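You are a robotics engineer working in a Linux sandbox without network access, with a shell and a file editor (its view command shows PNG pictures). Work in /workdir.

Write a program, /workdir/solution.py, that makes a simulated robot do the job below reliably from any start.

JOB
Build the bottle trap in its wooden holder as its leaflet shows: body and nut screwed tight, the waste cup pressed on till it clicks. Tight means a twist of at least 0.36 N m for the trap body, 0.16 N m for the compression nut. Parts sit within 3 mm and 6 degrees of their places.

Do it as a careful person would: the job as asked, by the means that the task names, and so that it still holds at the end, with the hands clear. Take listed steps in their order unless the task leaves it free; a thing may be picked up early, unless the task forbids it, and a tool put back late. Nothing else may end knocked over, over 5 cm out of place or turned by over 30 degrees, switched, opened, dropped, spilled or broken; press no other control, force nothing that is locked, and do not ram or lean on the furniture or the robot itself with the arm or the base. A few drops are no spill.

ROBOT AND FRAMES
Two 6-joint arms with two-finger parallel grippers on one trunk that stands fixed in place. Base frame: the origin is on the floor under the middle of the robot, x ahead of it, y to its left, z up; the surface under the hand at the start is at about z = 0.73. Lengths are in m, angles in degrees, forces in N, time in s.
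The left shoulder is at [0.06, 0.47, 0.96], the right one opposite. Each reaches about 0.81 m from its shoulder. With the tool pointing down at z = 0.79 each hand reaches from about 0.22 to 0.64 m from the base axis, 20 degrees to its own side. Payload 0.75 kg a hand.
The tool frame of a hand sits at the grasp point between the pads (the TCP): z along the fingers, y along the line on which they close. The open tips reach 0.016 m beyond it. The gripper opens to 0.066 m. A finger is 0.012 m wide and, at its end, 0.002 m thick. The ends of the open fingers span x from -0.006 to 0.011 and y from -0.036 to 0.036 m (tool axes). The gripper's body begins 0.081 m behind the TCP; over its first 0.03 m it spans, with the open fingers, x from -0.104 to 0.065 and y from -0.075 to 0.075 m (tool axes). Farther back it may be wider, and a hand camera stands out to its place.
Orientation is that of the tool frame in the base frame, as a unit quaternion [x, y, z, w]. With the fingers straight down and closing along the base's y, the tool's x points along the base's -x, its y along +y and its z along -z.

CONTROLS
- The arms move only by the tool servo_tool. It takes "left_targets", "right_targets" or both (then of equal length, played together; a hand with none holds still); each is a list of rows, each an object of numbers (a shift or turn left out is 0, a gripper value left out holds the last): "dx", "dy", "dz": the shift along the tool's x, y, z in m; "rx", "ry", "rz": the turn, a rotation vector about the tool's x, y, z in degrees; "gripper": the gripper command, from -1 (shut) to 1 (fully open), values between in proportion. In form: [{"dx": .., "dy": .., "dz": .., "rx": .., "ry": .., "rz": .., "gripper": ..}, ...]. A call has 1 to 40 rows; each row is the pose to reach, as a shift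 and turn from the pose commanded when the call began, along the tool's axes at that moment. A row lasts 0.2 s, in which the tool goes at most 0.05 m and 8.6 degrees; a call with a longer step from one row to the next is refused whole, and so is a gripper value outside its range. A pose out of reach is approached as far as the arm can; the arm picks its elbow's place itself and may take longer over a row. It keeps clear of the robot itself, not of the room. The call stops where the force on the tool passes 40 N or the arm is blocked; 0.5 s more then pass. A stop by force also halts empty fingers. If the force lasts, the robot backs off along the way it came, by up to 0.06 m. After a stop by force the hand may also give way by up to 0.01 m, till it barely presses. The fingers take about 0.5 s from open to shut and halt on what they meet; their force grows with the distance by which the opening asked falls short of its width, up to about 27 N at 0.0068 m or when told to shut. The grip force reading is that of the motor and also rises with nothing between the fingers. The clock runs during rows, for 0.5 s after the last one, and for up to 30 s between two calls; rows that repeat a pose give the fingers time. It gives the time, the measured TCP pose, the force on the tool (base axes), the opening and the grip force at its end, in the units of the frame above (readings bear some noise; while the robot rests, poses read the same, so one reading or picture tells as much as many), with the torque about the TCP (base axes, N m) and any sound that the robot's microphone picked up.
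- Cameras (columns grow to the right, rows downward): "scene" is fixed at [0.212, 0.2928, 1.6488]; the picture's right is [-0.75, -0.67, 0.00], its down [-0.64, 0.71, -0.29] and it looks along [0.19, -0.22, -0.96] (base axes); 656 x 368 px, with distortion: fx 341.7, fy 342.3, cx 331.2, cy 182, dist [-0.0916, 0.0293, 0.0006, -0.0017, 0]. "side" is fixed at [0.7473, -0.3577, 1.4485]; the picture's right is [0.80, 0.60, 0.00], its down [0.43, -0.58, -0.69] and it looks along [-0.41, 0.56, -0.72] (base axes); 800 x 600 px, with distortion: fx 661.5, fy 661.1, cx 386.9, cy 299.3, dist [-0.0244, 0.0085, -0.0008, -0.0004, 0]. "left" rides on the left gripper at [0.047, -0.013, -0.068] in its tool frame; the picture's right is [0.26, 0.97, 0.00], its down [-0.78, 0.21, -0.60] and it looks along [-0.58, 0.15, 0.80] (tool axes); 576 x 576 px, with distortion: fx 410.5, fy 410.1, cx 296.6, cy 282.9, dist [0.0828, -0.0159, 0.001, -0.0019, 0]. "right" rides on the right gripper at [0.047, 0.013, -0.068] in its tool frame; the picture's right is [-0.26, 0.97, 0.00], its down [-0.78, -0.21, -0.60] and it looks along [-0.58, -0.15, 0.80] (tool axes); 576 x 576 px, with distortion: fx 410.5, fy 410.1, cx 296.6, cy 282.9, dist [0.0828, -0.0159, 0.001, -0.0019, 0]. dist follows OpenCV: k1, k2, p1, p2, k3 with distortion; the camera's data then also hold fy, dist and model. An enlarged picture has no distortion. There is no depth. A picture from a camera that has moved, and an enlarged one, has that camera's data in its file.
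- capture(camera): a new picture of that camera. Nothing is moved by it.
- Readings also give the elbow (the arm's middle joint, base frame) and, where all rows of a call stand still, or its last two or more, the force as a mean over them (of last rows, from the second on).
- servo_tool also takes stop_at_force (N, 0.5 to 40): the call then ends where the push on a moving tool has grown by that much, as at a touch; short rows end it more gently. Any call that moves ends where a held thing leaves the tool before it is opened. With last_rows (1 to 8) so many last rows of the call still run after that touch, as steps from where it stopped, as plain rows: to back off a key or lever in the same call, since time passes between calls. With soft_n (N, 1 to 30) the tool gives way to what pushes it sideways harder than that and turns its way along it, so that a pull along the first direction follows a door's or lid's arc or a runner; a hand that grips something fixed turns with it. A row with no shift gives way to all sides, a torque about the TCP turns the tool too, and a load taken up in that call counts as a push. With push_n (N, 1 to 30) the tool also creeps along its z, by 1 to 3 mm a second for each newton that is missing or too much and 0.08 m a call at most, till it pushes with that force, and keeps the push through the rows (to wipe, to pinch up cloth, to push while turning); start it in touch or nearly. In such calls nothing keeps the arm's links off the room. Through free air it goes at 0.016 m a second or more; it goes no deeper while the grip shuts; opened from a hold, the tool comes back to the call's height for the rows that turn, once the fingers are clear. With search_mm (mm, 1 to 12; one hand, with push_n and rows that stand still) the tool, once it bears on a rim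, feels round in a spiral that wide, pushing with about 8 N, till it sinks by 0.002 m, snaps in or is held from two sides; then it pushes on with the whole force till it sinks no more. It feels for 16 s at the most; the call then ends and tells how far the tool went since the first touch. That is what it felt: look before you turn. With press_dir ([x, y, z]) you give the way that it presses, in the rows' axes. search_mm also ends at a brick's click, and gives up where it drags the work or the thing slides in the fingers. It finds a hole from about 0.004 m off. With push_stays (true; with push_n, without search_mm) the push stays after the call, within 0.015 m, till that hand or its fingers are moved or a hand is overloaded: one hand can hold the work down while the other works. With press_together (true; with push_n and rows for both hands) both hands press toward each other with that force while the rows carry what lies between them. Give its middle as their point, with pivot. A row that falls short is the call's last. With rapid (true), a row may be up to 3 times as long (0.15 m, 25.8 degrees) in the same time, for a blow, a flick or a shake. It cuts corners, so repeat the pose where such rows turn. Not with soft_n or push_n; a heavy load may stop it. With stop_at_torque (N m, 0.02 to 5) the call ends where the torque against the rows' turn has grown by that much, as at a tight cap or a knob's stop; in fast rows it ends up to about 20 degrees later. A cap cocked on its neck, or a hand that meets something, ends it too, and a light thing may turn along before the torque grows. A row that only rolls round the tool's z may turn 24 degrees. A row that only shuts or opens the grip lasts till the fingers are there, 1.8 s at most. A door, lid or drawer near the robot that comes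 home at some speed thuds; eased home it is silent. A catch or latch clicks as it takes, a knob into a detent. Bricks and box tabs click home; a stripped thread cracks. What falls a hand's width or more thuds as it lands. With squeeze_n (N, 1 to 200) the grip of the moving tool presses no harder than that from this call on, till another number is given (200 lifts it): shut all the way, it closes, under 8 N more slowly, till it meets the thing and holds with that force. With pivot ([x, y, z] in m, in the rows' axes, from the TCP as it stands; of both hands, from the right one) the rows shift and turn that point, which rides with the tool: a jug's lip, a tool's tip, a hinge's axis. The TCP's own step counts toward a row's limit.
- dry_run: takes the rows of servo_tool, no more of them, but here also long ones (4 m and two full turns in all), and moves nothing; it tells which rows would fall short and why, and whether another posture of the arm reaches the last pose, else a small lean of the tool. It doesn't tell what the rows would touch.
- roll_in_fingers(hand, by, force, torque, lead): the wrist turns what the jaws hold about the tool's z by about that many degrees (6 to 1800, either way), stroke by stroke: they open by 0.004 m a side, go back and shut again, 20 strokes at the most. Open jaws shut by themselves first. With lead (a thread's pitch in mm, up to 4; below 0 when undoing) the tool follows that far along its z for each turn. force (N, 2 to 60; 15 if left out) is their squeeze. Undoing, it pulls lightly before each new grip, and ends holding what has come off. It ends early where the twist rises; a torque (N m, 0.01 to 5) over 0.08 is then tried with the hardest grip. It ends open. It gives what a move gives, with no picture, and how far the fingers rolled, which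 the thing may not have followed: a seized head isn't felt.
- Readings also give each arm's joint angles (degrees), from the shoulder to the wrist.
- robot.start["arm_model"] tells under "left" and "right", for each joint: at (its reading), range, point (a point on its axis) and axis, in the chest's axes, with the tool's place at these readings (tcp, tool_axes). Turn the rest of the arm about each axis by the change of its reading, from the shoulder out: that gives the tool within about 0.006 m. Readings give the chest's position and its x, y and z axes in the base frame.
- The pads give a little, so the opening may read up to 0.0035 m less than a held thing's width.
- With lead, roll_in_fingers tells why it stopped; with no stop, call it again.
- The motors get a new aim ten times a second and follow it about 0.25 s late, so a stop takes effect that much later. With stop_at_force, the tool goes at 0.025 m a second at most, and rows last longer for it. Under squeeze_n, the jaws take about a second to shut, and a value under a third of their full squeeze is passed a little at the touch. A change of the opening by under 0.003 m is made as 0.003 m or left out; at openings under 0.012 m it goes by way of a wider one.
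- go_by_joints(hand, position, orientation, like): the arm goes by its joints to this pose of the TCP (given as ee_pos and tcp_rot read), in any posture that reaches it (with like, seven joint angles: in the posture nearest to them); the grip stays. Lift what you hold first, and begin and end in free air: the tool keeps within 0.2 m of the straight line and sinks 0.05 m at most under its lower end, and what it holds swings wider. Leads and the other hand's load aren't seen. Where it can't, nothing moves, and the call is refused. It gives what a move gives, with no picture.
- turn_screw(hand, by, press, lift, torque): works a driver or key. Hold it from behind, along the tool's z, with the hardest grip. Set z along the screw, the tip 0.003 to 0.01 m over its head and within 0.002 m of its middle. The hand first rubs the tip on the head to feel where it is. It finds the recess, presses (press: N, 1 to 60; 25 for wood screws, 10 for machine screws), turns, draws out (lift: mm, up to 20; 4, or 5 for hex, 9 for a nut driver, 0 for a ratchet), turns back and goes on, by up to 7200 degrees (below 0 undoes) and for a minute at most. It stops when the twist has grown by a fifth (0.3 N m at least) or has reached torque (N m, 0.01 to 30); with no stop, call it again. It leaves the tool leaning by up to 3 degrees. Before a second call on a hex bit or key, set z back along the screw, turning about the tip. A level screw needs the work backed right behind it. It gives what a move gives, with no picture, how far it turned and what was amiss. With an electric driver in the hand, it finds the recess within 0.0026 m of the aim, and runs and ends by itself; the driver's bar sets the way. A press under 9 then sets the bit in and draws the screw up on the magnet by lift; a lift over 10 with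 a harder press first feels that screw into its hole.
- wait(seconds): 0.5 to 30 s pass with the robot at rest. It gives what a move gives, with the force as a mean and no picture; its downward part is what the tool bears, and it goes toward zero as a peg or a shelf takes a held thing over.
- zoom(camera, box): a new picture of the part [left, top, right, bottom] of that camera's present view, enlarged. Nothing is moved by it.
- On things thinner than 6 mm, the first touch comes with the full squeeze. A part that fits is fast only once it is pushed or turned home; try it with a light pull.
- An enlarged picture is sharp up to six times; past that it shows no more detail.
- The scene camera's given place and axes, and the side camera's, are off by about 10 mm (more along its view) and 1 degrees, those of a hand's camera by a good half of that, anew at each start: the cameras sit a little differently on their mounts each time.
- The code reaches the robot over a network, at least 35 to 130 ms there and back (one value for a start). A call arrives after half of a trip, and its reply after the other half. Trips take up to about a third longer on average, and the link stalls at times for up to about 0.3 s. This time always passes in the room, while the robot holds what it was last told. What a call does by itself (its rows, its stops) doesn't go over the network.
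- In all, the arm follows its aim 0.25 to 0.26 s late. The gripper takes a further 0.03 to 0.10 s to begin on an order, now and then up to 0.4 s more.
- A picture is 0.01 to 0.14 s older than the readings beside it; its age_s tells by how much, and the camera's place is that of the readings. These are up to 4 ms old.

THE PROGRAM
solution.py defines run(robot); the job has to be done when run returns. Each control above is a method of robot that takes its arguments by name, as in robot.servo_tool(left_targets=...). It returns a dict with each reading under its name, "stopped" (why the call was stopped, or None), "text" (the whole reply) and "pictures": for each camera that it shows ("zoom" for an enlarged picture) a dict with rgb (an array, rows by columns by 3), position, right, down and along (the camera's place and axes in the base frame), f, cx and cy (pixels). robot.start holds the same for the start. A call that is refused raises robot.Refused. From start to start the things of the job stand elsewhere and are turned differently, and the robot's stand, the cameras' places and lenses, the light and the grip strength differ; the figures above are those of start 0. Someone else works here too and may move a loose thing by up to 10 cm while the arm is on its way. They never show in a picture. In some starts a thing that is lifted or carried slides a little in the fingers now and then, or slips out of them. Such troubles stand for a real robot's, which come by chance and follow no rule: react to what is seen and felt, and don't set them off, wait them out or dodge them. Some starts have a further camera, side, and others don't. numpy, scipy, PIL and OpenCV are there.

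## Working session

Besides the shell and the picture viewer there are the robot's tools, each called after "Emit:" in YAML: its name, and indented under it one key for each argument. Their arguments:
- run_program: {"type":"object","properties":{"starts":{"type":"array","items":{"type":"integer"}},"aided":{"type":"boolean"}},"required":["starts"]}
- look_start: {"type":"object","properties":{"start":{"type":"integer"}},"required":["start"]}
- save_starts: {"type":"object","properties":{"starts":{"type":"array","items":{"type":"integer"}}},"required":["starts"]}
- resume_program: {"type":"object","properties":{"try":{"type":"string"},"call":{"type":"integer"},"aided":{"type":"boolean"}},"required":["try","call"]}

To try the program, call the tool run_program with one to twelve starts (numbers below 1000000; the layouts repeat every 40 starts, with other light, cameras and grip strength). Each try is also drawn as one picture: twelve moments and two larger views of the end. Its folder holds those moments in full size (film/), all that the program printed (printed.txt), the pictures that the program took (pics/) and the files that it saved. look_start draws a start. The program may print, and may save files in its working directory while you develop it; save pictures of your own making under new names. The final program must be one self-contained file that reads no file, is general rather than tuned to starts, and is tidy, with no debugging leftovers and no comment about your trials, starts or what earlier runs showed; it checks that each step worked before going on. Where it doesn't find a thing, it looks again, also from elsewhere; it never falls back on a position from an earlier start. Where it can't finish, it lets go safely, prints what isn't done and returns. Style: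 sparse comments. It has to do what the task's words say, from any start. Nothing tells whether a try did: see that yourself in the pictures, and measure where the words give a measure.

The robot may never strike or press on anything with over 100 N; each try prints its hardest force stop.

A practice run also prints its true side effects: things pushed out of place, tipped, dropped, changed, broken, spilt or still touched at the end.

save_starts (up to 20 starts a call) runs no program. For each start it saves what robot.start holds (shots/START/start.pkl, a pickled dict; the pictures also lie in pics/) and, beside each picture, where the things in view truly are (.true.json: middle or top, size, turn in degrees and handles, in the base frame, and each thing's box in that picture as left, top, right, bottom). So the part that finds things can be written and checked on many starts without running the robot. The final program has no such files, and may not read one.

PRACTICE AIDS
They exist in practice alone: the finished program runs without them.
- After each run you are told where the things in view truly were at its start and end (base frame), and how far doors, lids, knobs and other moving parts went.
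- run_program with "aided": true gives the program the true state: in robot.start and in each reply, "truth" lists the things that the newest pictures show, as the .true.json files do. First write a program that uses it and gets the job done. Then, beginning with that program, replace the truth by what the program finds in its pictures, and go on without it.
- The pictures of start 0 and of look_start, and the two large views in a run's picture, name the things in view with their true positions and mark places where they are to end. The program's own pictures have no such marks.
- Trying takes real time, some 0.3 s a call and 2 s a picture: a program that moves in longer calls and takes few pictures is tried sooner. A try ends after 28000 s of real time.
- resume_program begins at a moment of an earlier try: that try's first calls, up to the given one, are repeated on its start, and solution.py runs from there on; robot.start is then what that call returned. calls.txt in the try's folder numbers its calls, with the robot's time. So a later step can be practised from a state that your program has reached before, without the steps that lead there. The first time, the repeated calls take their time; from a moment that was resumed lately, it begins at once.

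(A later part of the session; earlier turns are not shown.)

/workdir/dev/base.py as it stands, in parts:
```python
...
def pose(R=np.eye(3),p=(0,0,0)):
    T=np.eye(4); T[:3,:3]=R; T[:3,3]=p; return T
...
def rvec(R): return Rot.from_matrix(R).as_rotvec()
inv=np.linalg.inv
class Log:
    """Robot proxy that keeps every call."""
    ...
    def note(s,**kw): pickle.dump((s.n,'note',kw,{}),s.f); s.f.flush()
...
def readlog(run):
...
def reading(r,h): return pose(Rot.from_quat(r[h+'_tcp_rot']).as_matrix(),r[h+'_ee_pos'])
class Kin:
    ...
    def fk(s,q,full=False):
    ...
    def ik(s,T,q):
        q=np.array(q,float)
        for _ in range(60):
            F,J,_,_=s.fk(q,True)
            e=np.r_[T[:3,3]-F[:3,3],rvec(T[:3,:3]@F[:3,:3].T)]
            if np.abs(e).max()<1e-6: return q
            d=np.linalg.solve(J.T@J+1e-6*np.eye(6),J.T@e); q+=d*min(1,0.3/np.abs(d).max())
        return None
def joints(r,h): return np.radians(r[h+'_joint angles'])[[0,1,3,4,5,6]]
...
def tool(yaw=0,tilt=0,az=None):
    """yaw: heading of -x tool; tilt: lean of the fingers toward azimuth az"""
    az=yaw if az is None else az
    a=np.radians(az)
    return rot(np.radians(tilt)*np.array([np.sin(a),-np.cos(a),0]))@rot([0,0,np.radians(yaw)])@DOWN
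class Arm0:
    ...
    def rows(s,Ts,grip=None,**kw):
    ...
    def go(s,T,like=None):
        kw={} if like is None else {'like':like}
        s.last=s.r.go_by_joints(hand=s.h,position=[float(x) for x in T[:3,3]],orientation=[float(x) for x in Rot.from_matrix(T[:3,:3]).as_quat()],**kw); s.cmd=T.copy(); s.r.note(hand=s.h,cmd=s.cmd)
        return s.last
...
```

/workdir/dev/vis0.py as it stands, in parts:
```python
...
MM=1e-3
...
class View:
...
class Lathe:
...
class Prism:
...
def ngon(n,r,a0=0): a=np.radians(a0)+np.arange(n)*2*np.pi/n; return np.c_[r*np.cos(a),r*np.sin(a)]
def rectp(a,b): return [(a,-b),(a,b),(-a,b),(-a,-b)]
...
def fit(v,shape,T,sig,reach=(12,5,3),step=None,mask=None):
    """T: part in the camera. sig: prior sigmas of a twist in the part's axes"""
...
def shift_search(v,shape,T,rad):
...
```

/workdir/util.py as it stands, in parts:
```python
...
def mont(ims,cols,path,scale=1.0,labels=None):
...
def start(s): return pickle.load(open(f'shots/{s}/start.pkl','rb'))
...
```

Emit:
run_program:
  starts: [0]
  aided: true

```text
start 0: the program ran to its end; ended at 151 s after 247 calls; force stops 0; side effects: none; picture: runs/005_start0/film.png
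truly, at the start (base frame, m): trap bowl middle [0.604, 0.145, 0.76], turned -52.0 degrees; bowl seal middle [0.323, 0.187, 0.746], turned -105.0 degrees; inlet tube middle [0.454, -0.108, 0.782], turned 43.0 degrees; tube seal middle [0.302, 0.109, 0.747], turned -105.0 degrees; basket strainer middle [0.411, 0.327, 0.744], turned 158.0 degrees; trap body middle [0.558, 0.31, 0.756], turned 165.0 degrees; compression nut middle [0.421, 0.006, 0.742], turned 73.0 degrees; waste cup middle [0.334, -0.065, 0.749], turned 102.0 degrees; soap tank middle [0.31, 0.41, 0.753], turned -90.0 degrees; drip dish middle [0.395, 0.41, 0.738], turned -90.0 degrees; bristle head middle [0.49, 0.41, 0.749], turned -90.0 degrees; tube stand middle [0.525, -0.035, 0.747], turned -90.0 degrees; tank cap middle [0.565, 0.41, 0.739], turned -90.0 degrees; seal rest middle [0.314, 0.153, 0.737], turned -15.0 degrees
truly, at the end (base frame, m): trap bowl middle [0.604, 0.145, 0.76], turned -52.0 degrees; bowl seal middle [0.323, 0.187, 0.746], turned -105.0 degrees; inlet tube middle [0.454, -0.108, 0.782], turned 43.0 degrees; tube seal middle [0.302, 0.109, 0.747], turned -105.0 degrees; basket strainer middle [0.411, 0.327, 0.744], turned 158.0 degrees; trap body middle [0.558, 0.31, 0.756], turned 165.0 degrees; compression nut middle [0.421, 0.006, 0.742], turned 73.0 degrees; waste cup middle [0.334, -0.065, 0.749], turned 102.0 degrees; seal rest middle [0.314, 0.153, 0.737], turned -15.0 degrees; plate divider middle [0.375, -0.48, 0.778], turned -90.0 degrees; tube stand middle [0.525, -0.035, 0.747], turned -90.0 degrees; plate divider middle [0.415, -0.48, 0.778], turned -90.0 degrees; plate divider middle [0.455, -0.48, 0.778], turned -90.0 degrees; drip dish middle [0.395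, 0.41, 0.738], turned -90.0 degrees; bristle head middle [0.49, 0.41, 0.749], turned -90.0 degrees; plate divider middle [0.495, -0.48, 0.778], turned -90.0 degrees
```

```bash
cd /workdir && cat runs/005*/printed.txt; cat >> dev/vis0.py <<'EOF'
HOLDER=[Prism(rectp(54.95,54.95),0,8,'t'),Lathe([(0,8),(41.8,8),(41.8,24),(0,24)],[(41.8,8),(41.8,24)]),Prism(ngon(6,23.74),10,24,'t',solid=False)]+[Lathe([(0,8),(3.6,8),(3.6,8.5),(0,8.5)],[(3.6,8.5)],pose(p=(x*45*MM,y*45*MM,0)),False) for x in(-1,1) for y in (-1,1)]
EOF
cat > t.py <<'EOF'
import sys; sys.path.insert(0,'dev')
from base import *; from util import *; from bundle import *
np.set_printoptions(suppress=True,linewidth=220)
lg=readlog('005'); K=Kin(lg[0][3]['arm_model']['left'])
H=pose(p=[0.43,0.085,0.73]); rec=[]; Hm=None; imgs=[];Z=[]; phase=None
for n,name,kw,d in lg:
    if name=='note':
        if 'cmd' in kw: cmd=kw['cmd']
        phase=kw.get('phase',phase)
    elif 'left_ee_pos' in d: last=d
    elif name=='capture' and phase is None:
        v=View(d['pictures']['left'])
        T=shift_search(v,HOLDER,inv(v.T)@H,50) if Hm is None else inv(v.T)@Hm
        T,sc,_=fit(v,HOLDER,T,[.01]*3+[.05]*3,(10,6,3,2)); 
        if Hm is None: Hm=v.T@T; c0=cmd; r0=reading(last,'left'); CT=inv(v.T)@r0
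        rd=reading(last,'left'); tr=Hm@inv(T)@CT; rd2=v.T@CT
        f=lambda A,B: np.round(np.r_[(inv(A)@B)[:3,3]*1e3,np.degrees(rvec((inv(A)@B)[:3,:3]))],1)
        q=joints(last,'left'); qc=K.ik(cmd,q); qr=K.ik(rd,q)
        print(f(c0,cmd)[np.abs(f(c0,cmd)).argmax()],'rd',f(c0,rd),'true-rd',f(rd2,tr),'dq',np.round(np.degrees(qc-qr),2),np.round(last['left_mean force'],0) if 'left_mean force' in last else '')
    elif name=='capture' and phase=='fingers': imgs.append(bgr(d['pictures']['left']))
    elif name=='zoom': Z.append(bgr(d['pictures']['zoom']))
mont([np.clip(i*1.8,0,255).astype('u1') for i in imgs[:6]],3,'v/a.png'); mont([np.clip(i*1.6,0,255).astype('u1') for i in Z],3,'v/b.png',0.75)
EOF
python3 t.py
```

```text
-0.0 rd [ 1.6  1.2  2.1  0.   0.6 -0.2] true-rd [ 0.  0. -0. -0.  0.  0.] dq [ 0.14 -0.27  0.07 -0.01 -0.42 -0.06] 
2.0 rd [ 4.6  1.   6.7  0.   1.  -0.2] true-rd [ 0.   0.1 -0.1  0.   0.   0. ] dq [ 0.13 -0.68 -0.11 -0.05 -0.19 -0.06] 
4.0 rd [ 6.4  1.   8.9 -0.   1.4 -0.2] true-rd [ 0.  -0.2 -0.1 -0.   0.   0. ] dq [ 0.1  -1.18  0.36  0.03 -0.56 -0.12] 
6.0 rd [ 8.7  0.8 11.5  0.1  1.6 -0.2] true-rd [ 0.  -0.   0.2 -0.   0.   0.1] dq [ 0.11 -1.48  0.38 -0.06 -0.49 -0.07] 
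8.0 rd [12.   0.8 16.3  0.   2.1 -0.2] true-rd [ 0.  -0.   0.  -0.   0.   0.1] dq [ 0.1  -1.97  0.28 -0.03 -0.42 -0.09] 
10.0 rd [14.8  0.6 19.3  0.   2.4 -0.2] true-rd [-0.  -0.2 -0.1 -0.   0.   0.1] dq [ 0.07 -2.25  0.17 -0.02 -0.28 -0.13] 
12.0 rd [17.3  0.7 22.7 -0.1  2.8 -0.2] true-rd [ 0.2 -0.  -0.1 -0.1 -0.   0.1] dq [ 0.05 -2.72  0.31  0.06 -0.36 -0.18] 
10.0 rd [17.3  0.5 22.5  0.   2.7 -0.2] true-rd [ 0.1  0.  -0.2 -0.1  0.   0.1] dq [ 0.07 -2.28 -0.47 -0.05  0.02 -0.11] 
8.0 rd [15.1  0.6 20.   0.   2.4 -0.1] true-rd [ 0.3 -0.1 -0.  -0.1  0.   0.1] dq [ 0.07 -1.84 -0.74 -0.01  0.22 -0.02] 
6.0 rd [11.6  0.5 15.3  0.   1.9 -0.1] true-rd [-0.1  0.  -0.2 -0.   0.   0.1] dq [ 0.07 -1.37 -0.61 -0.05  0.13 -0.01] 
4.0 rd [ 9.   0.2 12.2  0.1  1.6 -0.1] true-rd [-0.   0.1 -0.2 -0.  -0.   0. ] dq [ 0.05 -1.07 -0.52 -0.06 -0.   -0.03] 
2.0 rd [ 5.8  0.2  7.6 -0.   1.1 -0.1] true-rd [ 0.  -0.  -0.1 -0.   0.1  0. ] dq [ 0.02 -0.61 -0.42  0.02 -0.1  -0.09] 
-0.0 rd [ 3.8  0.4  6.3  0.   1.  -0.1] true-rd [ 0.  -0.2 -0.  -0.  -0.  -0. ] dq [ 0.06 -0.39 -0.56 -0.05 -0.03 -0.02] 
-2.0 rd [ 2.3  0.1  6.5  0.   1.  -0.1] true-rd [ 0.  -0.  -0.1  0.   0.  -0. ] dq [ 0.02 -0.3  -0.77 -0.05  0.09 -0.06] 
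-4.0 rd [ 0.9  0.2  6.1  0.   1.  -0.1] true-rd [-0.1 -0.2 -0.2 -0.  -0.  -0. ] dq [ 0.04 -0.13 -0.99 -0.05  0.15 -0.04] 
-6.0 rd [-1.3  0.2  6.8 -0.   0.9 -0.1] true-rd [-0.1 -0.2 -0.2  0.   0.  -0. ] dq [ 0.02 -0.14 -1.11  0.    0.38 -0.08] 
-8.0 rd [-3.4  0.1  6.4  0.   1.  -0.1] true-rd [-0.  -0.3 -0.3 -0.   0.  -0. ] dq [ 0.03 -0.21 -0.9  -0.05  0.13 -0.06] 
-10.0 rd [-5.3  0.4  7.3  0.   1.  -0.1] true-rd [-0.2 -0.3 -0.  -0.   0.  -0. ] dq [ 0.06 -0.23 -1.04 -0.05  0.29 -0.02] 
-12.0 rd [-8.2  0.3  6.9  0.   1.  -0.1] true-rd [-0.4 -0.2 -0.1 -0.1  0.1 -0. ] dq [ 0.04 -0.39 -0.65 -0.05  0.07 -0.04] 
-9.0 rd [-6.5  0.2  8.9  0.   1.2 -0.1] true-rd [-0.2 -0.2 -0.  -0.   0.  -0. ] dq [ 0.03 -1.05  0.17 -0.03 -0.35 -0.06] 
-6.0 rd [-2.2  0.1 14.6  0.   1.9 -0.1] true-rd [-0.  -0.5 -0.2 -0.   0.   0. ] dq [ 0.03 -1.67  0.16 -0.05 -0.34 -0.05] 
-3.0 rd [ 1.5  0.3 19.8 -0.1  2.5 -0.1] true-rd [-0.  -0.3 -0.2 -0.   0.   0. ] dq [ 0.01 -2.42  0.48  0.05 -0.57 -0.1 ] 
-0.0 rd [ 5.7  0.2 24.7  0.   3.  -0.1] true-rd [ 0.1 -0.4 -0.1 -0.  -0.   0.1] dq [ 0.03 -2.93  0.4  -0.03 -0.45 -0.02] 
2.0 rd [ 5.8  0.4 24.6  0.   3.   0.1] true-rd [ 0.1 -0.4 -0.1 -0.  -0.   0.1] dq [-0.16 -2.89  0.34 -0.02 -0.43 -0.1 ] 
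4.0 rd [ 6.9  1.8 25.5 -0.   3.1 -0.1] true-rd [-0.1 -0.4 -0.1 -0.   0.   0.1] dq [-0.25 -2.86  0.1   0.04 -0.37 -0.37] 
6.0 rd [ 6.9  3.7 25.  -0.   3.1 -0.1] true-rd [-0.2 -0.3 -0.  -0.1  0.   0. ] dq [-0.27 -2.81  0.11  0.05 -0.42 -0.39] 
8.0 rd [ 7.1  5.3 24.9  0.1  3.1 -0.1] true-rd [-0.2 -0.2 -0.2 -0.   0.   0.1] dq [-0.27 -2.72 -0.04 -0.05 -0.32 -0.36] 
10.0 rd [ 6.8  7.9 24.7  0.2  3.  -0.1] true-rd [-0.2 -0.4 -0.1 -0.   0.   0.1] dq [-0.17 -2.74  0.03 -0.14 -0.33 -0.22] 
12.0 rd [ 6.7 10.7 24.7  0.2  3.   0.1] true-rd [-0.3 -0.2 -0.1 -0.   0.   0. ] dq [-0.08 -2.76  0.07 -0.12 -0.35  0.01] 
10.0 rd [ 6.7 11.  24.6  0.1  2.9 -0.1] true-rd [-0.3 -0.2 -0.  -0.   0.   0. ] dq [ 0.15 -2.68 -0.06 -0.08 -0.2   0.08] 
8.0 rd [ 6.8 10.1 24.4  0.1  2.9 -0.1] true-rd [-0.4 -0.4  0.  -0.   0.   0.1] dq [ 0.27 -2.65 -0.06 -0.08 -0.22  0.24] 
6.0 rd [ 6.8  8.  24.1  0.1  2.9 -0.1] true-rd [-0.2 -0.4 -0.3 -0.   0.   0.1] dq [ 0.26 -2.63 -0.04 -0.09 -0.27  0.24] 
4.0 rd [ 6.9  5.8 23.9  0.1  2.9 -0.1] true-rd [-0.1 -0.4  0.  -0.   0.1  0. ] dq [ 0.24 -2.58 -0.1  -0.1  -0.26  0.22] 
2.0 rd [ 6.5  3.7 23.7 -0.   2.9 -0.1] true-rd [-0.1 -0.3  0.1 -0.   0.   0. ] dq [ 0.18 -2.6  -0.02  0.04 -0.25  0.11] 
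-0.0 rd [ 6.6  1.7 23.5 -0.   2.9 -0.1] true-rd [-0.2 -0.2 -0.2 -0.   0.   0.1] dq [ 0.18 -2.57 -0.03  0.03 -0.27  0.11] 
-2.0 rd [ 6.8 -0.3 23.3 -0.   2.9 -0.1] true-rd [-0.  -0.2 -0.1 -0.   0.   0.1] dq [ 0.18 -2.5  -0.12  0.02 -0.25  0.12] 
-4.0 rd [ 6.7 -2.5 23.2 -0.1  2.8  0.1] true-rd [ 0.1 -0.4 -0.1 -0.1  0.   0. ] dq [ 0.14 -2.44 -0.22  0.05 -0.11  0.17] 
-6.0 rd [ 6.6 -4.5 23.  -0.1  2.8  0.1] true-rd [ 0.1 -0.2 -0.1 -0.   0.   0.1] dq [ 0.14 -2.44 -0.17  0.04 -0.16  0.17] 
-8.0 rd [ 6.5 -6.4 22.6 -0.   2.6  0.1] true-rd [ 0.2 -0.5 -0.2 -0.  -0.   0. ] dq [ 0.17 -2.32 -0.31 -0.03  0.02  0.23] 
-10.0 rd [ 6.6 -8.6 22.1 -0.   2.6  0.1] true-rd [ 0.2  0.  -0.2 -0.  -0.   0.1] dq [ 0.16 -2.26 -0.33 -0.04 -0.03  0.22] 
-12.0 rd [  6.3 -10.5  21.9  -0.    2.6   0.1] true-rd [ 0.1 -0.1 -0.3  0.  -0.   0.1] dq [ 0.16 -2.3  -0.2  -0.05 -0.12  0.23] 
-9.0 rd [  6.2 -10.5  21.6  -0.    2.6   0.1] true-rd [ 0.1 -0.1 -0.3  0.   0.   0.1] dq [-0.16 -2.31 -0.13 -0.05 -0.18 -0.09] 
-6.0 rd [ 6.1 -8.1 21.5 -0.   2.6 -0.1] true-rd [ 0.1 -0.1 -0.2 -0.   0.   0.1] dq [-0.23 -2.33 -0.06 -0.04 -0.22 -0.31] 
-3.0 rd [ 6.  -5.2 21.3 -0.   2.6 -0.1] true-rd [ 0.2 -0.2 -0.4 -0.   0.   0. ] dq [-0.24 -2.32 -0.05 -0.03 -0.25 -0.33] 
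-0.0 rd [ 5.9 -1.5 21.  -0.   2.6 -0.1] true-rd [-0.1 -0.2 -0.1 -0.   0.   0. ] dq [-0.16 -2.32  0.02 -0.01 -0.31 -0.26] 
2.0 rd [ 5.8 -1.1 20.8 -0.1  2.5  0.1] true-rd [-0.1 -0.1 -0.1  0.   0.   0. ] dq [-0.13 -2.11  0.07  0.05 -0.48 -0.1 ] 
4.0 rd [ 5.3 -1.  20.8 -0.   2.3 -0.1] true-rd [ 0.1 -0.4 -0.  -0.   0.   0.1] dq [-0.12 -1.87  0.04  0.03 -0.43 -0.23] 
6.0 rd [ 4.1 -1.  20.7 -0.   2.  -0.1] true-rd [ 0.1 -0.4 -0.1 -0.   0.   0. ] dq [-0.11 -1.76  0.27  0.01 -0.51 -0.21] 
8.0 rd [ 4.1 -0.8 22.1  0.   1.9 -0.1] true-rd [ 0.1 -0.3 -0.1 -0.   0.   0. ] dq [-0.07 -1.61  0.12 -0.05 -0.36 -0.15] 
10.0 rd [ 4.  -0.8 23.3 -0.   1.7 -0.1] true-rd [ 0.2 -0.1 -0.2 -0.   0.   0. ] dq [-0.09 -1.51  0.09 -0.   -0.33 -0.19] 
12.0 rd [ 3.8 -0.7 23.8 -0.1  1.6 -0.1] true-rd [-0.  -0.2 -0.1 -0.   0.   0. ] dq [-0.1  -1.36  0.12  0.05 -0.4  -0.21] 
10.0 rd [ 3.8 -0.7 23.9 -0.1  1.6 -0.1] true-rd [ 0.  -0.3 -0.1 -0.   0.   0. ] dq [-0.09 -1.51 -0.03  0.05 -0.1  -0.21] 
8.0 rd [ 4.1 -0.6 23.9 -0.1  1.6 -0.1] true-rd [ 0.1 -0.3 -0.1 -0.   0.   0. ] dq [-0.08 -1.62 -0.23  0.05  0.21 -0.2 ] 
6.0 rd [ 5.5 -0.5 23.6 -0.   2.  -0.1] true-rd [-0.2 -0.3 -0.2  0.   0.   0.1] dq [-0.06 -1.72 -0.4   0.01  0.12 -0.16] 
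4.0 rd [ 6.  -0.4 23.5  0.   2.1 -0.1] true-rd [-0.2 -0.4 -0.2 -0.   0.   0.1] dq [-0.04 -1.84 -0.57 -0.03  0.3  -0.12] 
2.0 rd [ 6.9 -0.5 23.2  0.1  2.5 -0.1] true-rd [ 0.  -0.2 -0.1 -0.   0.   0. ] dq [-0.03 -2.04 -0.56 -0.07  0.13 -0.11] 
-0.0 rd [ 7.6 -0.5 22.8  0.   2.7 -0.1] true-rd [ 0.2 -0.4 -0.2 -0.  -0.   0.1] dq [-0.04 -2.19 -0.6  -0.05  0.07 -0.12] 
-2.0 rd [ 8.1 -0.5 22.2 -0.   2.9 -0.1] true-rd [ 0.1 -0.2 -0.2 -0.   0.   0.1] dq [-0.06 -2.3  -0.69  0.01  0.12 -0.16] 
-4.0 rd [ 8.7 -0.5 21.7  0.   3.  -0.1] true-rd [ 0.  -0.4 -0.  -0.   0.   0.1] dq [-0.04 -2.36 -0.89 -0.03  0.27 -0.13] 
-6.0 rd [ 8.7 -0.5 20.2 -0.   3.1 -0.1] true-rd [ 0.1 -0.3 -0.1 -0.1  0.   0. ] dq [-0.06 -2.49 -0.75  0.03  0.11 -0.17] 
-8.0 rd [ 8.5 -0.3 19.   0.   3.2 -0.1] true-rd [ 0.  -0.4 -0.3 -0.   0.1  0. ] dq [-0.03 -2.64 -0.64 -0.02  0.04 -0.13] 
-10.0 rd [ 8.8 -0.3 18.1  0.   3.3 -0.1] true-rd [ 0.  -0.1 -0.3 -0.1  0.   0. ] dq [-0.02 -2.72 -0.7  -0.06  0.08 -0.05] 
-12.0 rd [ 8.5 -0.3 16.6  0.   3.3 -0.1] true-rd [ 0.1 -0.1 -0.2 -0.1  0.   0. ] dq [-0.01 -2.81 -0.63 -0.06  0.1  -0.04] 
-9.0 rd [ 8.2 -0.3 16.1  0.   3.3 -0.1] true-rd [ 0.1 -0.  -0.2 -0.   0.   0.1] dq [-0.01 -2.61 -0.3  -0.06 -0.43 -0.05] 
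-6.0 rd [ 7.3 -0.3 15.9  0.   3.  -0.1] true-rd [ 0.  -0.1 -0.1 -0.   0.   0.1] dq [-0.02 -2.32 -0.17 -0.03 -0.48 -0.11] 
-3.0 rd [ 5.8 -0.3 16.   0.1  2.5 -0.1] true-rd [-0.1 -0.2 -0.3 -0.   0.   0.1] dq [-0.02 -2.05 -0.08 -0.06 -0.34 -0.09] 
-0.0 rd [ 4.4 -0.3 16.2  0.   2.1 -0.1] true-rd [-0.1 -0.3 -0.2 -0.   0.   0. ] dq [-0.02 -1.86  0.15 -0.03 -0.39 -0.11] 
1.0 rd [ 4.4 -0.1 16.2  0.9  2.1 -0.1] true-rd [-0.1 -0.2 -0.2 -0.   0.1  0. ] dq [-0.05 -1.86  0.15  0.12 -0.4  -0.18] 
2.0 rd [ 4.6 -1.  16.2  1.9  2.1 -0.1] true-rd [-0.  -0.3 -0.3 -0.   0.1  0. ] dq [-0.16 -1.79  0.02  0.15 -0.29 -0.24] 
3.0 rd [ 4.6 -1.  16.1  2.9  2.1  0.1] true-rd [-0.  -0.3 -0.1 -0.   0.1  0. ] dq [-0.15 -1.84  0.14  0.15 -0.42 -0.12] 
4.0 rd [ 4.5 -0.7 15.9  3.8  2.   0.1] true-rd [ 0.2 -0.1 -0.2  0.   0.2  0. ] dq [-0.15 -1.73 -0.03  0.23 -0.21 -0.13] 
3.0 rd [ 4.3  0.7 15.8  3.   2.  -0.1] true-rd [-0.1 -0.3 -0.1  0.   0.1 -0. ] dq [ 0.06 -1.77  0.06  0.09 -0.27  0.01] 
2.0 rd [ 5.7  0.6 17.5  2.2  2.2 -0.1] true-rd [ 0.1 -0.4 -0.1 -0.   0.1  0. ] dq [ 0.13 -1.76 -0.31 -0.15 -0.13  0.16] 
1.0 rd [ 5.7  0.3 17.5  1.2  2.2 -0.1] true-rd [ 0.2 -0.2 -0.2 -0.   0.   0. ] dq [ 0.11 -1.79 -0.25 -0.19 -0.19  0.13] 
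-0.0 rd [ 5.7  0.4 17.3  0.1  2.2 -0.1] true-rd [-0.1 -0.1 -0.2 -0.   0.1  0. ] dq [ 0.07 -1.76 -0.27 -0.08 -0.18  0.  ] 
-1.0 rd [ 5.6  1.1 17.1 -0.7  2.1 -0.2] true-rd [-0.1 -0.2 -0.1 -0.   0.   0. ] dq [ 0.22 -1.66 -0.42 -0.29  0.02  0.1 ] 
-2.0 rd [ 5.5  0.5 17.  -1.7  2.1 -0.1] true-rd [-0.1 -0.1 -0.1 -0.   0.   0. ] dq [ 0.16 -1.69 -0.32 -0.32 -0.07  0.19] 
-3.0 rd [ 5.2  0.1 16.7 -2.9  2.  -0.1] true-rd [ 0.2 -0.1  0.1 -0.  -0.   0.1] dq [ 0.05 -1.64 -0.36 -0.16  0.03 -0.  ] 
-4.0 rd [ 4.9  0.7 16.6 -3.7  1.9 -0.1] true-rd [-0.2 -0.  -0.  -0.  -0.1  0.1] dq [ 0.21 -1.66 -0.29 -0.41  0.05  0.23] 
-2.0 rd [ 5.  -1.2 16.4 -2.3  2.   0.1] true-rd [ 0.  -0.4 -0.2 -0.  -0.   0. ] dq [-0.23 -1.65 -0.28  0.25 -0.04 -0.3 ] 
-0.0 rd [ 5.2 -0.8 16.5 -0.2  2.1  0.1] true-rd [-0.1 -0.1 -0.2 -0.   0.   0.1] dq [-0.17 -1.72 -0.19  0.24 -0.19 -0.2 ] 
1.0 rd [ 4.9 -0.9 11.9 -0.3  2.5  0.1] true-rd [ 0.  -0.  -0.2 -0.   0.1  0.1] dq [-0.21 -0.97 -0.63  0.31  0.1  -0.27] 
2.0 rd [ 4.  -0.8  6.4  0.1  2.9  0.1] true-rd [-0.1  0.1 -0.2  0.   0.1  0. ] dq [-0.04 -0.32 -0.73 -0.13  0.11  0.05] 
3.0 rd [ 3.6 -0.7  7.2  0.1  3.7  0.1] true-rd [-0.  -0.2 -0.4 -0.1  0.  -0. ] dq [-0.05 -0.26 -0.98 -0.08  0.54  0.02] 
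4.0 rd [ 3.6 -0.7  6.   0.2  4.8 -0.1] true-rd [ 0.   0.1 -0.5 -0.1  0.1 -0. ] dq [-0.01 -0.25 -0.78 -0.17  0.24 -0.02] 
3.0 rd [ 2.  -0.8  9.3  0.   4.2 -0.1] true-rd [-0.  -0.  -0.6 -0.1  0.1  0. ] dq [-0.06 -1.18  0.3  -0.06 -0.33 -0.1 ] 
2.0 rd [ 3.5 -0.7 15.1  0.1  4.1 -0.1] true-rd [-0.2 -0.1 -0.5 -0.   0.1  0.1] dq [-0.04 -1.95  0.54 -0.12 -0.65 -0.06] 
1.0 rd [ 6.4 -0.6 24.3  0.1  4.   0.1] true-rd [-0.1 -0.3 -0.2 -0.1  0.   0.1] dq [-0.04 -2.74  0.11 -0.07 -0.33  0.04] 
-0.0 rd [ 6.3  0.3 25.4 -0.1  2.9  0.1] true-rd [ 0.  -0.2 -0.2 -0.  -0.   0.1] dq [-0.02 -2.83  0.06  0.13 -0.15 -0.01] 
-1.0 rd [ 6.3  0.1 25.6  0.   1.9  0.2] true-rd [ 0.1 -0.2 -0.1  0.   0.   0.1] dq [ 0.03 -2.79 -0.04 -0.05 -0.02  0.2 ] 
-2.0 rd [ 6.1  0.1 25.1 -0.   0.8  0.1] true-rd [-0.1 -0.5  0.2  0.  -0.   0.1] dq [-0.01 -2.74 -0.05  0.04  0.01  0.02] 
-3.0 rd [ 6.3 -0.1 25.3  0.   0.   0.1] true-rd [ 0.  -0.3  0.2  0.  -0.   0.1] dq [-0.01 -2.86  0.14 -0.01 -0.28  0.05] 
-4.0 rd [ 6.  -0.1 25.7  0.1 -1.   0.1] true-rd [ 0.  -0.4  0.3  0.  -0.   0. ] dq [ 0.01 -2.94  0.22 -0.08 -0.25  0.1 ] 
-2.0 rd [ 5.6 -0.1 17.   0.1 -0.   0.1] true-rd [ 0.1 -0.2  0.1  0.   0.   0.1] dq [ 0.03 -1.57 -0.54 -0.12  0.16  0.13] 
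-0.0 rd [ 3.9 -0.2  7.   0.1  0.9  0.1] true-rd [-0.1 -0.1 -0.1  0.   0.  -0. ] dq [ 0.04 -0.39 -0.71 -0.16  0.16  0.14] 
1.0 rd [ 3.8 -0.2  7.   0.1  0.9  0.8] true-rd [ 0.1 -0.1 -0.1 -0.   0.  -0. ] dq [ 0.04 -0.42 -0.65 -0.15  0.14 -0.14] 
2.0 rd [ 3.7 -0.1  7.   0.1  0.9  1.6] true-rd [ 0.1 -0.1 -0.2 -0.   0.  -0. ] dq [ 0.04 -0.43 -0.63 -0.14  0.12 -0.27] 
3.0 rd [ 3.6 -0.1  7.   0.1  0.9  2.7] true-rd [ 0.2 -0.1 -0.1  0.   0.  -0. ] dq [ 0.04 -0.46 -0.57 -0.14  0.09 -0.25] 
4.0 rd [ 3.4 -0.1  7.   0.2  0.8  3.8] true-rd [-0.1  0.  -0.3  0.  -0.  -0. ] dq [ 0.06 -0.38 -0.71 -0.19  0.31 -0.08] 
3.0 rd [ 3.4 -0.2  7.   0.2  0.8  3.4] true-rd [-0.  -0.  -0.1 -0.   0.  -0. ] dq [ 0.05 -0.4  -0.68 -0.2   0.29  0.56] 
2.0 rd [ 3.4 -0.2  7.1  0.1  0.8  2.2] true-rd [ 0.1 -0.1 -0.3 -0.  -0.  -0. ] dq [ 0.02 -0.44 -0.64 -0.09  0.24  0.2 ] 
1.0 rd [ 3.3 -0.1  7.2  0.1  0.9  1.5] true-rd [ 0.3 -0.2 -0.2  0.  -0.   0. ] dq [ 0.04 -0.53 -0.47 -0.14  0.07  0.63] 
-0.0 rd [ 3.3 -0.1  7.3  0.1  0.9  0.3] true-rd [ 0.1 -0.3 -0.1 -0.   0.  -0. ] dq [ 0.05 -0.54 -0.48 -0.15  0.09  0.4 ] 
-1.0 rd [ 2.9  0.2  7.6  0.1  0.9 -0.8] true-rd [-0.1 -0.1 -0.2 -0.   0.  -0. ] dq [ 0.08 -0.65 -0.34 -0.16  0.06  0.31] 
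-2.0 rd [ 2.8  0.1  7.5  0.1  0.8 -1.6] true-rd [-0.2 -0.4 -0.1 -0.   0.  -0. ] dq [ 0.06 -0.58 -0.45 -0.12  0.2   0.51] 
-3.0 rd [ 2.7  0.1  7.5  0.1  0.8 -2.7] true-rd [-0.2 -0.2 -0.2 -0.   0.1 -0. ] dq [ 0.06 -0.61 -0.4  -0.13  0.18  0.43] 
-4.0 rd [ 2.7  0.1  7.6  0.1  0.8 -3.8] true-rd [-0.3 -0.3 -0.1  0.   0.1  0. ] dq [ 0.06 -0.62 -0.4  -0.14  0.2   0.31] 
-2.0 rd [ 2.7  0.2  7.8  0.1  0.9 -2.3] true-rd [-0.1 -0.2 -0.1 -0.   0.  -0. ] dq [ 0.09 -0.69 -0.3  -0.18  0.06 -0.17] 
-0.0 rd [ 2.8  0.1  8.   0.1  0.9 -0.2] true-rd [-0.  -0.1  0.  -0.   0.  -0. ] dq [ 0.07 -0.7  -0.34 -0.16  0.1  -0.08] 
```

View /workdir/v/b.png

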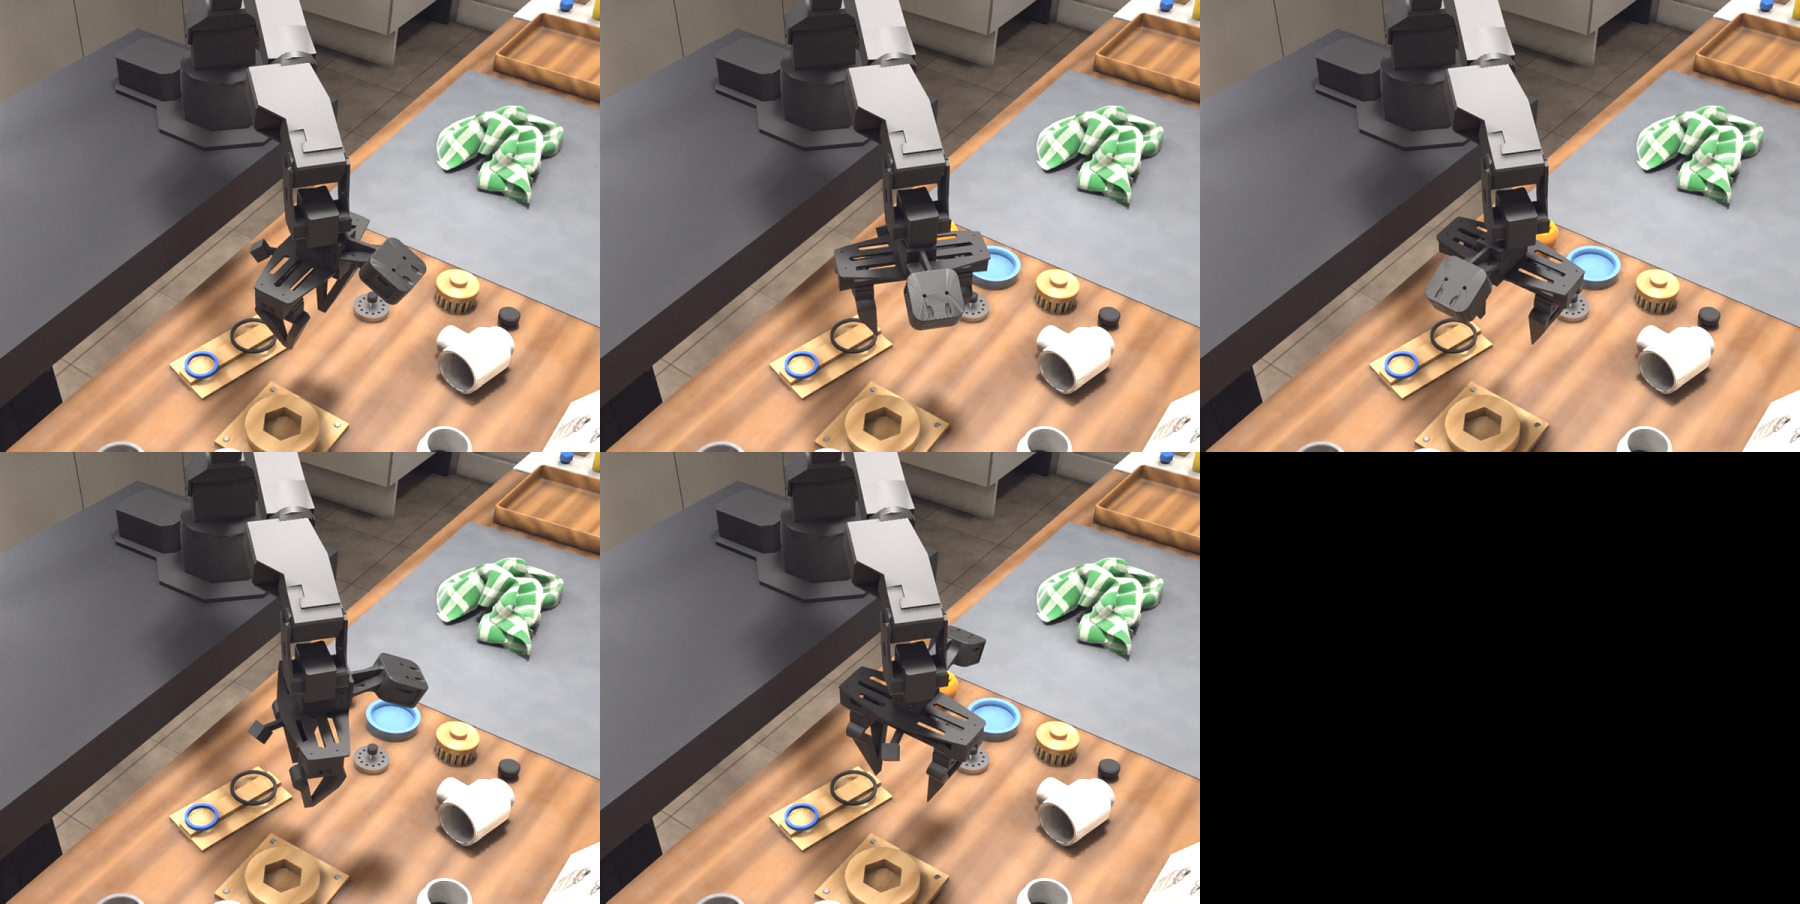

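```bash
cd /workdir && cat > solution.py <<'EOF'
import sys; sys.path.insert(0,'/workdir/dev')
from base import *
def run(robot):
    robot=Log(robot); rng=np.random.default_rng(int(abs(robot.start['left_ee_pos'][1])*1e4))
    L,R=Arm0(robot,'left'),Arm0(robot,'right')
    R.go(pose(tool(0),[0.3,-0.5,1.0])); L.go(pose(tool(0),[0.3,0.5,1.0]))
    for A,sg in ((L,1),(R,-1)):
        for k in range(9):
            while True:
                az=-sg*rng.uniform(25,65); r=rng.uniform(0.36,0.68); tilt=rng.uniform(0,15) if r<0.55 else rng.uniform(20,70)
                p=np.array([0.06+r*np.cos(np.radians(az)),sg*0.47+r*np.sin(np.radians(az)),rng.uniform(0.93,1.0)])
                T=pose(tool(az+rng.uniform(-90,90),tilt,az+rng.uniform(-30,30)),p)
                q=A.kin.ik(T,joints(robot.start,A.h))
                if q is not None and q[2]>0.4 and p[0]<0.56 and abs(q[3])<1.2 and q[4]>0.4: break
            A.go(T,like=[float(x) for x in np.degrees(np.insert(q,2,0))])
            s=rng.choice([-1,1],6)
            for amp,n in ((1,3),(-1,5),(1,5)):
                q0=A.kin.ik(A.cmd,q); q1=q+amp*s*np.radians([1,2.5,2,1.5,1.5,1.5])
                A.rows([A.kin.fk(q0+(q1-q0)*(j+1)/n) for j in range(n)]+[A.kin.fk(q1)]); robot.note(tag='big',s=amp*s,h=A.h)
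                if n==5:
                    for j in range(2):
                        q1=q1+amp*s*np.radians(0.25); A.rows([A.kin.fk(q1)]*2); robot.note(tag='small',s=amp*s,h=A.h)
        A.go(pose(tool(0),[0.3,0.5*sg,1.0]))
EOF
```

```text
(no output)
```

Emit:
run_program:
  starts: [0,1,2,5]

```text
start 0: the program crashed; ended at 7 s after 4 calls; force stops 0; side effects: none; picture: runs/006_start0/film.png
truly, at the start (base frame, m): trap bowl middle [0.604, 0.145, 0.76], turned -52.0 degrees; bowl seal middle [0.323, 0.187, 0.746], turned -105.0 degrees; inlet tube middle [0.454, -0.108, 0.782], turned 43.0 degrees; tube seal middle [0.302, 0.109, 0.747], turned -105.0 degrees; basket strainer middle [0.411, 0.327, 0.744], turned 158.0 degrees; trap body middle [0.558, 0.31, 0.756], turned 165.0 degrees; compression nut middle [0.421, 0.006, 0.742], turned 73.0 degrees; waste cup middle [0.334, -0.065, 0.749], turned 102.0 degrees; soap tank middle [0.31, 0.41, 0.753], turned -90.0 degrees; drip dish middle [0.395, 0.41, 0.738], turned -90.0 degrees; bristle head middle [0.49, 0.41, 0.749], turned -90.0 degrees; tube stand middle [0.525, -0.035, 0.747], turned -90.0 degrees; tank cap middle [0.565, 0.41, 0.739], turned -90.0 degrees; seal rest middle [0.314, 0.153, 0.737], turned -15.0 degrees
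truly, at the end (base frame, m): trap bowl middle [0.604, 0.145, 0.76], turned -52.0 degrees; bowl seal middle [0.323, 0.187, 0.746], turned -105.0 degrees; inlet tube middle [0.454, -0.108, 0.782], turned 43.0 degrees; tube seal middle [0.302, 0.109, 0.747], turned -105.0 degrees; basket strainer middle [0.411, 0.327, 0.744], turned 158.0 degrees; trap body middle [0.558, 0.31, 0.756], turned 165.0 degrees; compression nut middle [0.421, 0.006, 0.742], turned 73.0 degrees; waste cup middle [0.334, -0.065, 0.749], turned 102.0 degrees; plate divider middle [0.375, -0.48, 0.778], turned -90.0 degrees; seal rest middle [0.314, 0.153, 0.737], turned -15.0 degrees; plate divider middle [0.415, -0.48, 0.778], turned -90.0 degrees; plate divider middle [0.455, -0.48, 0.778], turned -90.0 degrees; plate divider middle [0.495, -0.48, 0.778], turned -90.0 degrees; divider block middle [0.455, -0.48, 0.741], turned -90.0 degrees; plate divider middle [0.535, -0.48, 0.778], turned -90.0 degrees; soap tank middle [0.31, 0.41, 0.753], turned -90.0 degrees
Traceback (most recent call last):
  File "solution.py", line 19, in run
    A.rows([A.kin.fk(q0+(q1-q0)*(j+1)/n) for j in range(n)]+[A.kin.fk(q1)]); robot.note(tag='big',s=amp*s,h=A.h)
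                                                                             ~~~~~~~~~~^^^^^^^^^^^^^^^^^^^^^^^^^
TypeError: Log.note() got multiple values for argument 's'

start 1: the program crashed; ended at 7 s after 4 calls; force stops 0; side effects: none; picture: runs/006_start1/film.png
truly, at the start (base frame, m): trap bowl middle [0.607, -0.085, 0.76], turned -13.0 degrees; bowl seal middle [0.347, -0.005, 0.746], turned -80.0 degrees; inlet tube middle [0.395, -0.231, 0.782], turned 7.0 degrees; tube seal middle [0.361, -0.084, 0.747], turned -80.0 degrees; basket strainer middle [0.367, 0.097, 0.744], turned 102.0 degrees; trap body middle [0.595, 0.13, 0.756], turned 166.0 degrees; compression nut middle [0.478, 0.092, 0.742], turned 161.0 degrees; waste cup middle [0.582, -0.261, 0.749], turned 91.0 degrees; seal rest middle [0.353, -0.04, 0.737], turned 10.0 degrees; tube stand middle [0.575, -0.185, 0.747], turned -90.0 degrees; soap tank middle [0.36, 0.26, 0.753], turned -90.0 degrees; drip dish middle [0.445, 0.26, 0.738], turned -90.0 degrees
truly, at the end (base frame, m): trap bowl middle [0.607, -0.085, 0.76], turned -13.0 degrees; bowl seal middle [0.347, -0.005, 0.746], turned -80.0 degrees; inlet tube middle [0.395, -0.231, 0.782], turned 7.0 degrees; tube seal middle [0.361, -0.084, 0.747], turned -80.0 degrees; basket strainer middle [0.367, 0.097, 0.744], turned 102.0 degrees; trap body middle [0.595, 0.13, 0.756], turned 166.0 degrees; compression nut middle [0.478, 0.092, 0.742], turned 161.0 degrees; waste cup middle [0.582, -0.261, 0.749], turned 91.0 degrees; soap tank middle [0.36, 0.26, 0.753], turned -90.0 degrees; drip dish middle [0.445, 0.26, 0.738], turned -90.0 degrees; bristle head middle [0.54, 0.26, 0.749], turned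 -90.0 degrees; plate divider middle [0.425, -0.63, 0.778], turned -90.0 degrees; plate divider middle [0.465, -0.63, 0.778], turned -90.0 degrees; tank cap middle [0.615, 0.26, 0.739], turned -90.0 degrees; plate divider middle [0.505, -0.63, 0.778], turned -90.0 degrees; seal rest middle [0.353, -0.04, 0.737], turned 10.0 degrees
Traceback (most recent call last):
  File "solution.py", line 19, in run
    A.rows([A.kin.fk(q0+(q1-q0)*(j+1)/n) for j in range(n)]+[A.kin.fk(q1)]); robot.note(tag='big',s=amp*s,h=A.h)
                                                                             ~~~~~~~~~~^^^^^^^^^^^^^^^^^^^^^^^^^
TypeError: Log.note() got multiple values for argument 's'

start 2: the program crashed; ended at 7 s after 4 calls; force stops 0; side effects: none; picture: runs/006_start2/film.png
truly, at the start (base frame, m): trap bowl middle [0.469, 0.104, 0.76], turned -84.0 degrees; bowl seal middle [0.312, -0.067, 0.746], turned -117.0 degrees; inlet tube middle [0.26, -0.242, 0.782], turned -134.0 degrees; tube seal middle [0.276, -0.138, 0.747], turned -117.0 degrees; basket strainer middle [0.376, 0.105, 0.744], turned -47.0 degrees; trap body middle [0.602, 0.01, 0.756], turned -52.0 degrees; compression nut middle [0.619, -0.271, 0.742], turned 116.0 degrees; waste cup middle [0.511, -0.13, 0.749], turned -3.0 degrees; soap tank middle [0.31, 0.21, 0.753], turned -90.0 degrees; drip dish middle [0.395, 0.21, 0.738], turned -90.0 degrees; seal rest middle [0.296, -0.098, 0.737], turned -27.0 degrees; bristle head middle [0.49, 0.21, 0.749], turned -90.0 degrees; tube stand middle [0.525, -0.235, 0.747], turned -90.0 degrees; tank cap middle [0.565, 0.21, 0.739], turned -90.0 degrees
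truly, at the end (base frame, m): trap bowl middle [0.469, 0.104, 0.76], turned -84.0 degrees; bowl seal middle [0.312, -0.067, 0.746], turned -117.0 degrees; inlet tube middle [0.26, -0.242, 0.782], turned -134.0 degrees; tube seal middle [0.276, -0.138, 0.747], turned -117.0 degrees; basket strainer middle [0.376, 0.105, 0.744], turned -47.0 degrees; trap body middle [0.602, 0.01, 0.756], turned -52.0 degrees; compression nut middle [0.619, -0.271, 0.742], turned 116.0 degrees; waste cup middle [0.511, -0.13, 0.749], turned -3.0 degrees; drip dish middle [0.395, 0.21, 0.738], turned -90.0 degrees; bristle head middle [0.49, 0.21, 0.749], turned -90.0 degrees; soap tank middle [0.31, 0.21, 0.753], turned -90.0 degrees; tank cap middle [0.565, 0.21, 0.739], turned -90.0 degrees; plate divider middle [0.375, -0.68, 0.778], turned -90.0 degrees; plate divider middle [0.415, -0.68, 0.778], turned -90.0 degrees; plate divider middle [0.455, -0.68, 0.778], turned -90.0 degrees; plate divider middle [0.495, -0.68, 0.778], turned -90.0 degrees
Traceback (most recent call last):
  File "solution.py", line 19, in run
    A.rows([A.kin.fk(q0+(q1-q0)*(j+1)/n) for j in range(n)]+[A.kin.fk(q1)]); robot.note(tag='big',s=amp*s,h=A.h)
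                                                                             ~~~~~~~~~~^^^^^^^^^^^^^^^^^^^^^^^^^
TypeError: Log.note() got multiple values for argument 's'

start 5: the program crashed; ended at 7 s after 4 calls; force stops 0; side effects: none; picture: runs/006_start5/film.png
truly, at the start (base frame, m): trap bowl middle [0.432, 0.151, 0.76], turned -14.0 degrees; bowl seal middle [0.289, 0.11, 0.746], turned -100.0 degrees; inlet tube middle [0.374, -0.063, 0.782], turned -23.0 degrees; tube seal middle [0.275, 0.031, 0.747], turned -100.0 degrees; basket strainer middle [0.316, 0.222, 0.744], turned -90.0 degrees; trap body middle [0.487, 0.25, 0.756], turned 176.0 degrees; compression nut middle [0.274, -0.185, 0.742], turned -154.0 degrees; waste cup middle [0.578, 0.059, 0.749], turned 4.0 degrees; soap tank middle [0.31, 0.36, 0.753], turned -90.0 degrees; drip dish middle [0.395, 0.36, 0.738], turned -90.0 degrees; seal rest middle [0.283, 0.075, 0.737], turned -10.0 degrees; bristle head middle [0.49, 0.36, 0.749], turned -90.0 degrees; tank cap middle [0.565, 0.36, 0.739], turned -90.0 degrees; tube stand middle [0.525, -0.085, 0.747], turned -90.0 degrees; trap leaflet middle [0.748, 0.071, 0.863], turned -89.0 degrees
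truly, at the end (base frame, m): trap bowl middle [0.432, 0.151, 0.76], turned -14.0 degrees; bowl seal middle [0.289, 0.11, 0.746], turned -100.0 degrees; inlet tube middle [0.374, -0.063, 0.782], turned -23.0 degrees; tube seal middle [0.275, 0.031, 0.747], turned -100.0 degrees; basket strainer middle [0.316, 0.222, 0.744], turned -90.0 degrees; trap body middle [0.487, 0.25, 0.756], turned 176.0 degrees; compression nut middle [0.274, -0.185, 0.742], turned -154.0 degrees; waste cup middle [0.578, 0.059, 0.749], turned 4.0 degrees; drip dish middle [0.395, 0.36, 0.738], turned -90.0 degrees; bristle head middle [0.49, 0.36, 0.749], turned -90.0 degrees; soap tank middle [0.31, 0.36, 0.753], turned -90.0 degrees; plate divider middle [0.375, -0.53, 0.778], turned -90.0 degrees; plate divider middle [0.415, -0.53, 0.778], turned -90.0 degrees; tank cap middle [0.565, 0.36, 0.739], turned -90.0 degrees; plate divider middle [0.455, -0.53, 0.778], turned -90.0 degrees; plate divider middle [0.495, -0.53, 0.778], turned -90.0 degrees
Traceback (most recent call last):
  File "solution.py", line 19, in run
    A.rows([A.kin.fk(q0+(q1-q0)*(j+1)/n) for j in range(n)]+[A.kin.fk(q1)]); robot.note(tag='big',s=amp*s,h=A.h)
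                                                                             ~~~~~~~~~~^^^^^^^^^^^^^^^^^^^^^^^^^
TypeError: Log.note() got multiple values for argument 's'
```

```bash
ls /workdir/runs
```

```text
001_start0
003_start0
004_start0
005_start0
006_start0
006_start1
006_start2
006_start5
```

```bash
cd /workdir && sed -i 's/,s=amp\*s,/,sg=amp*s,/g' solution.py; rm -rf runs/006*
```

```text
(no output)
```

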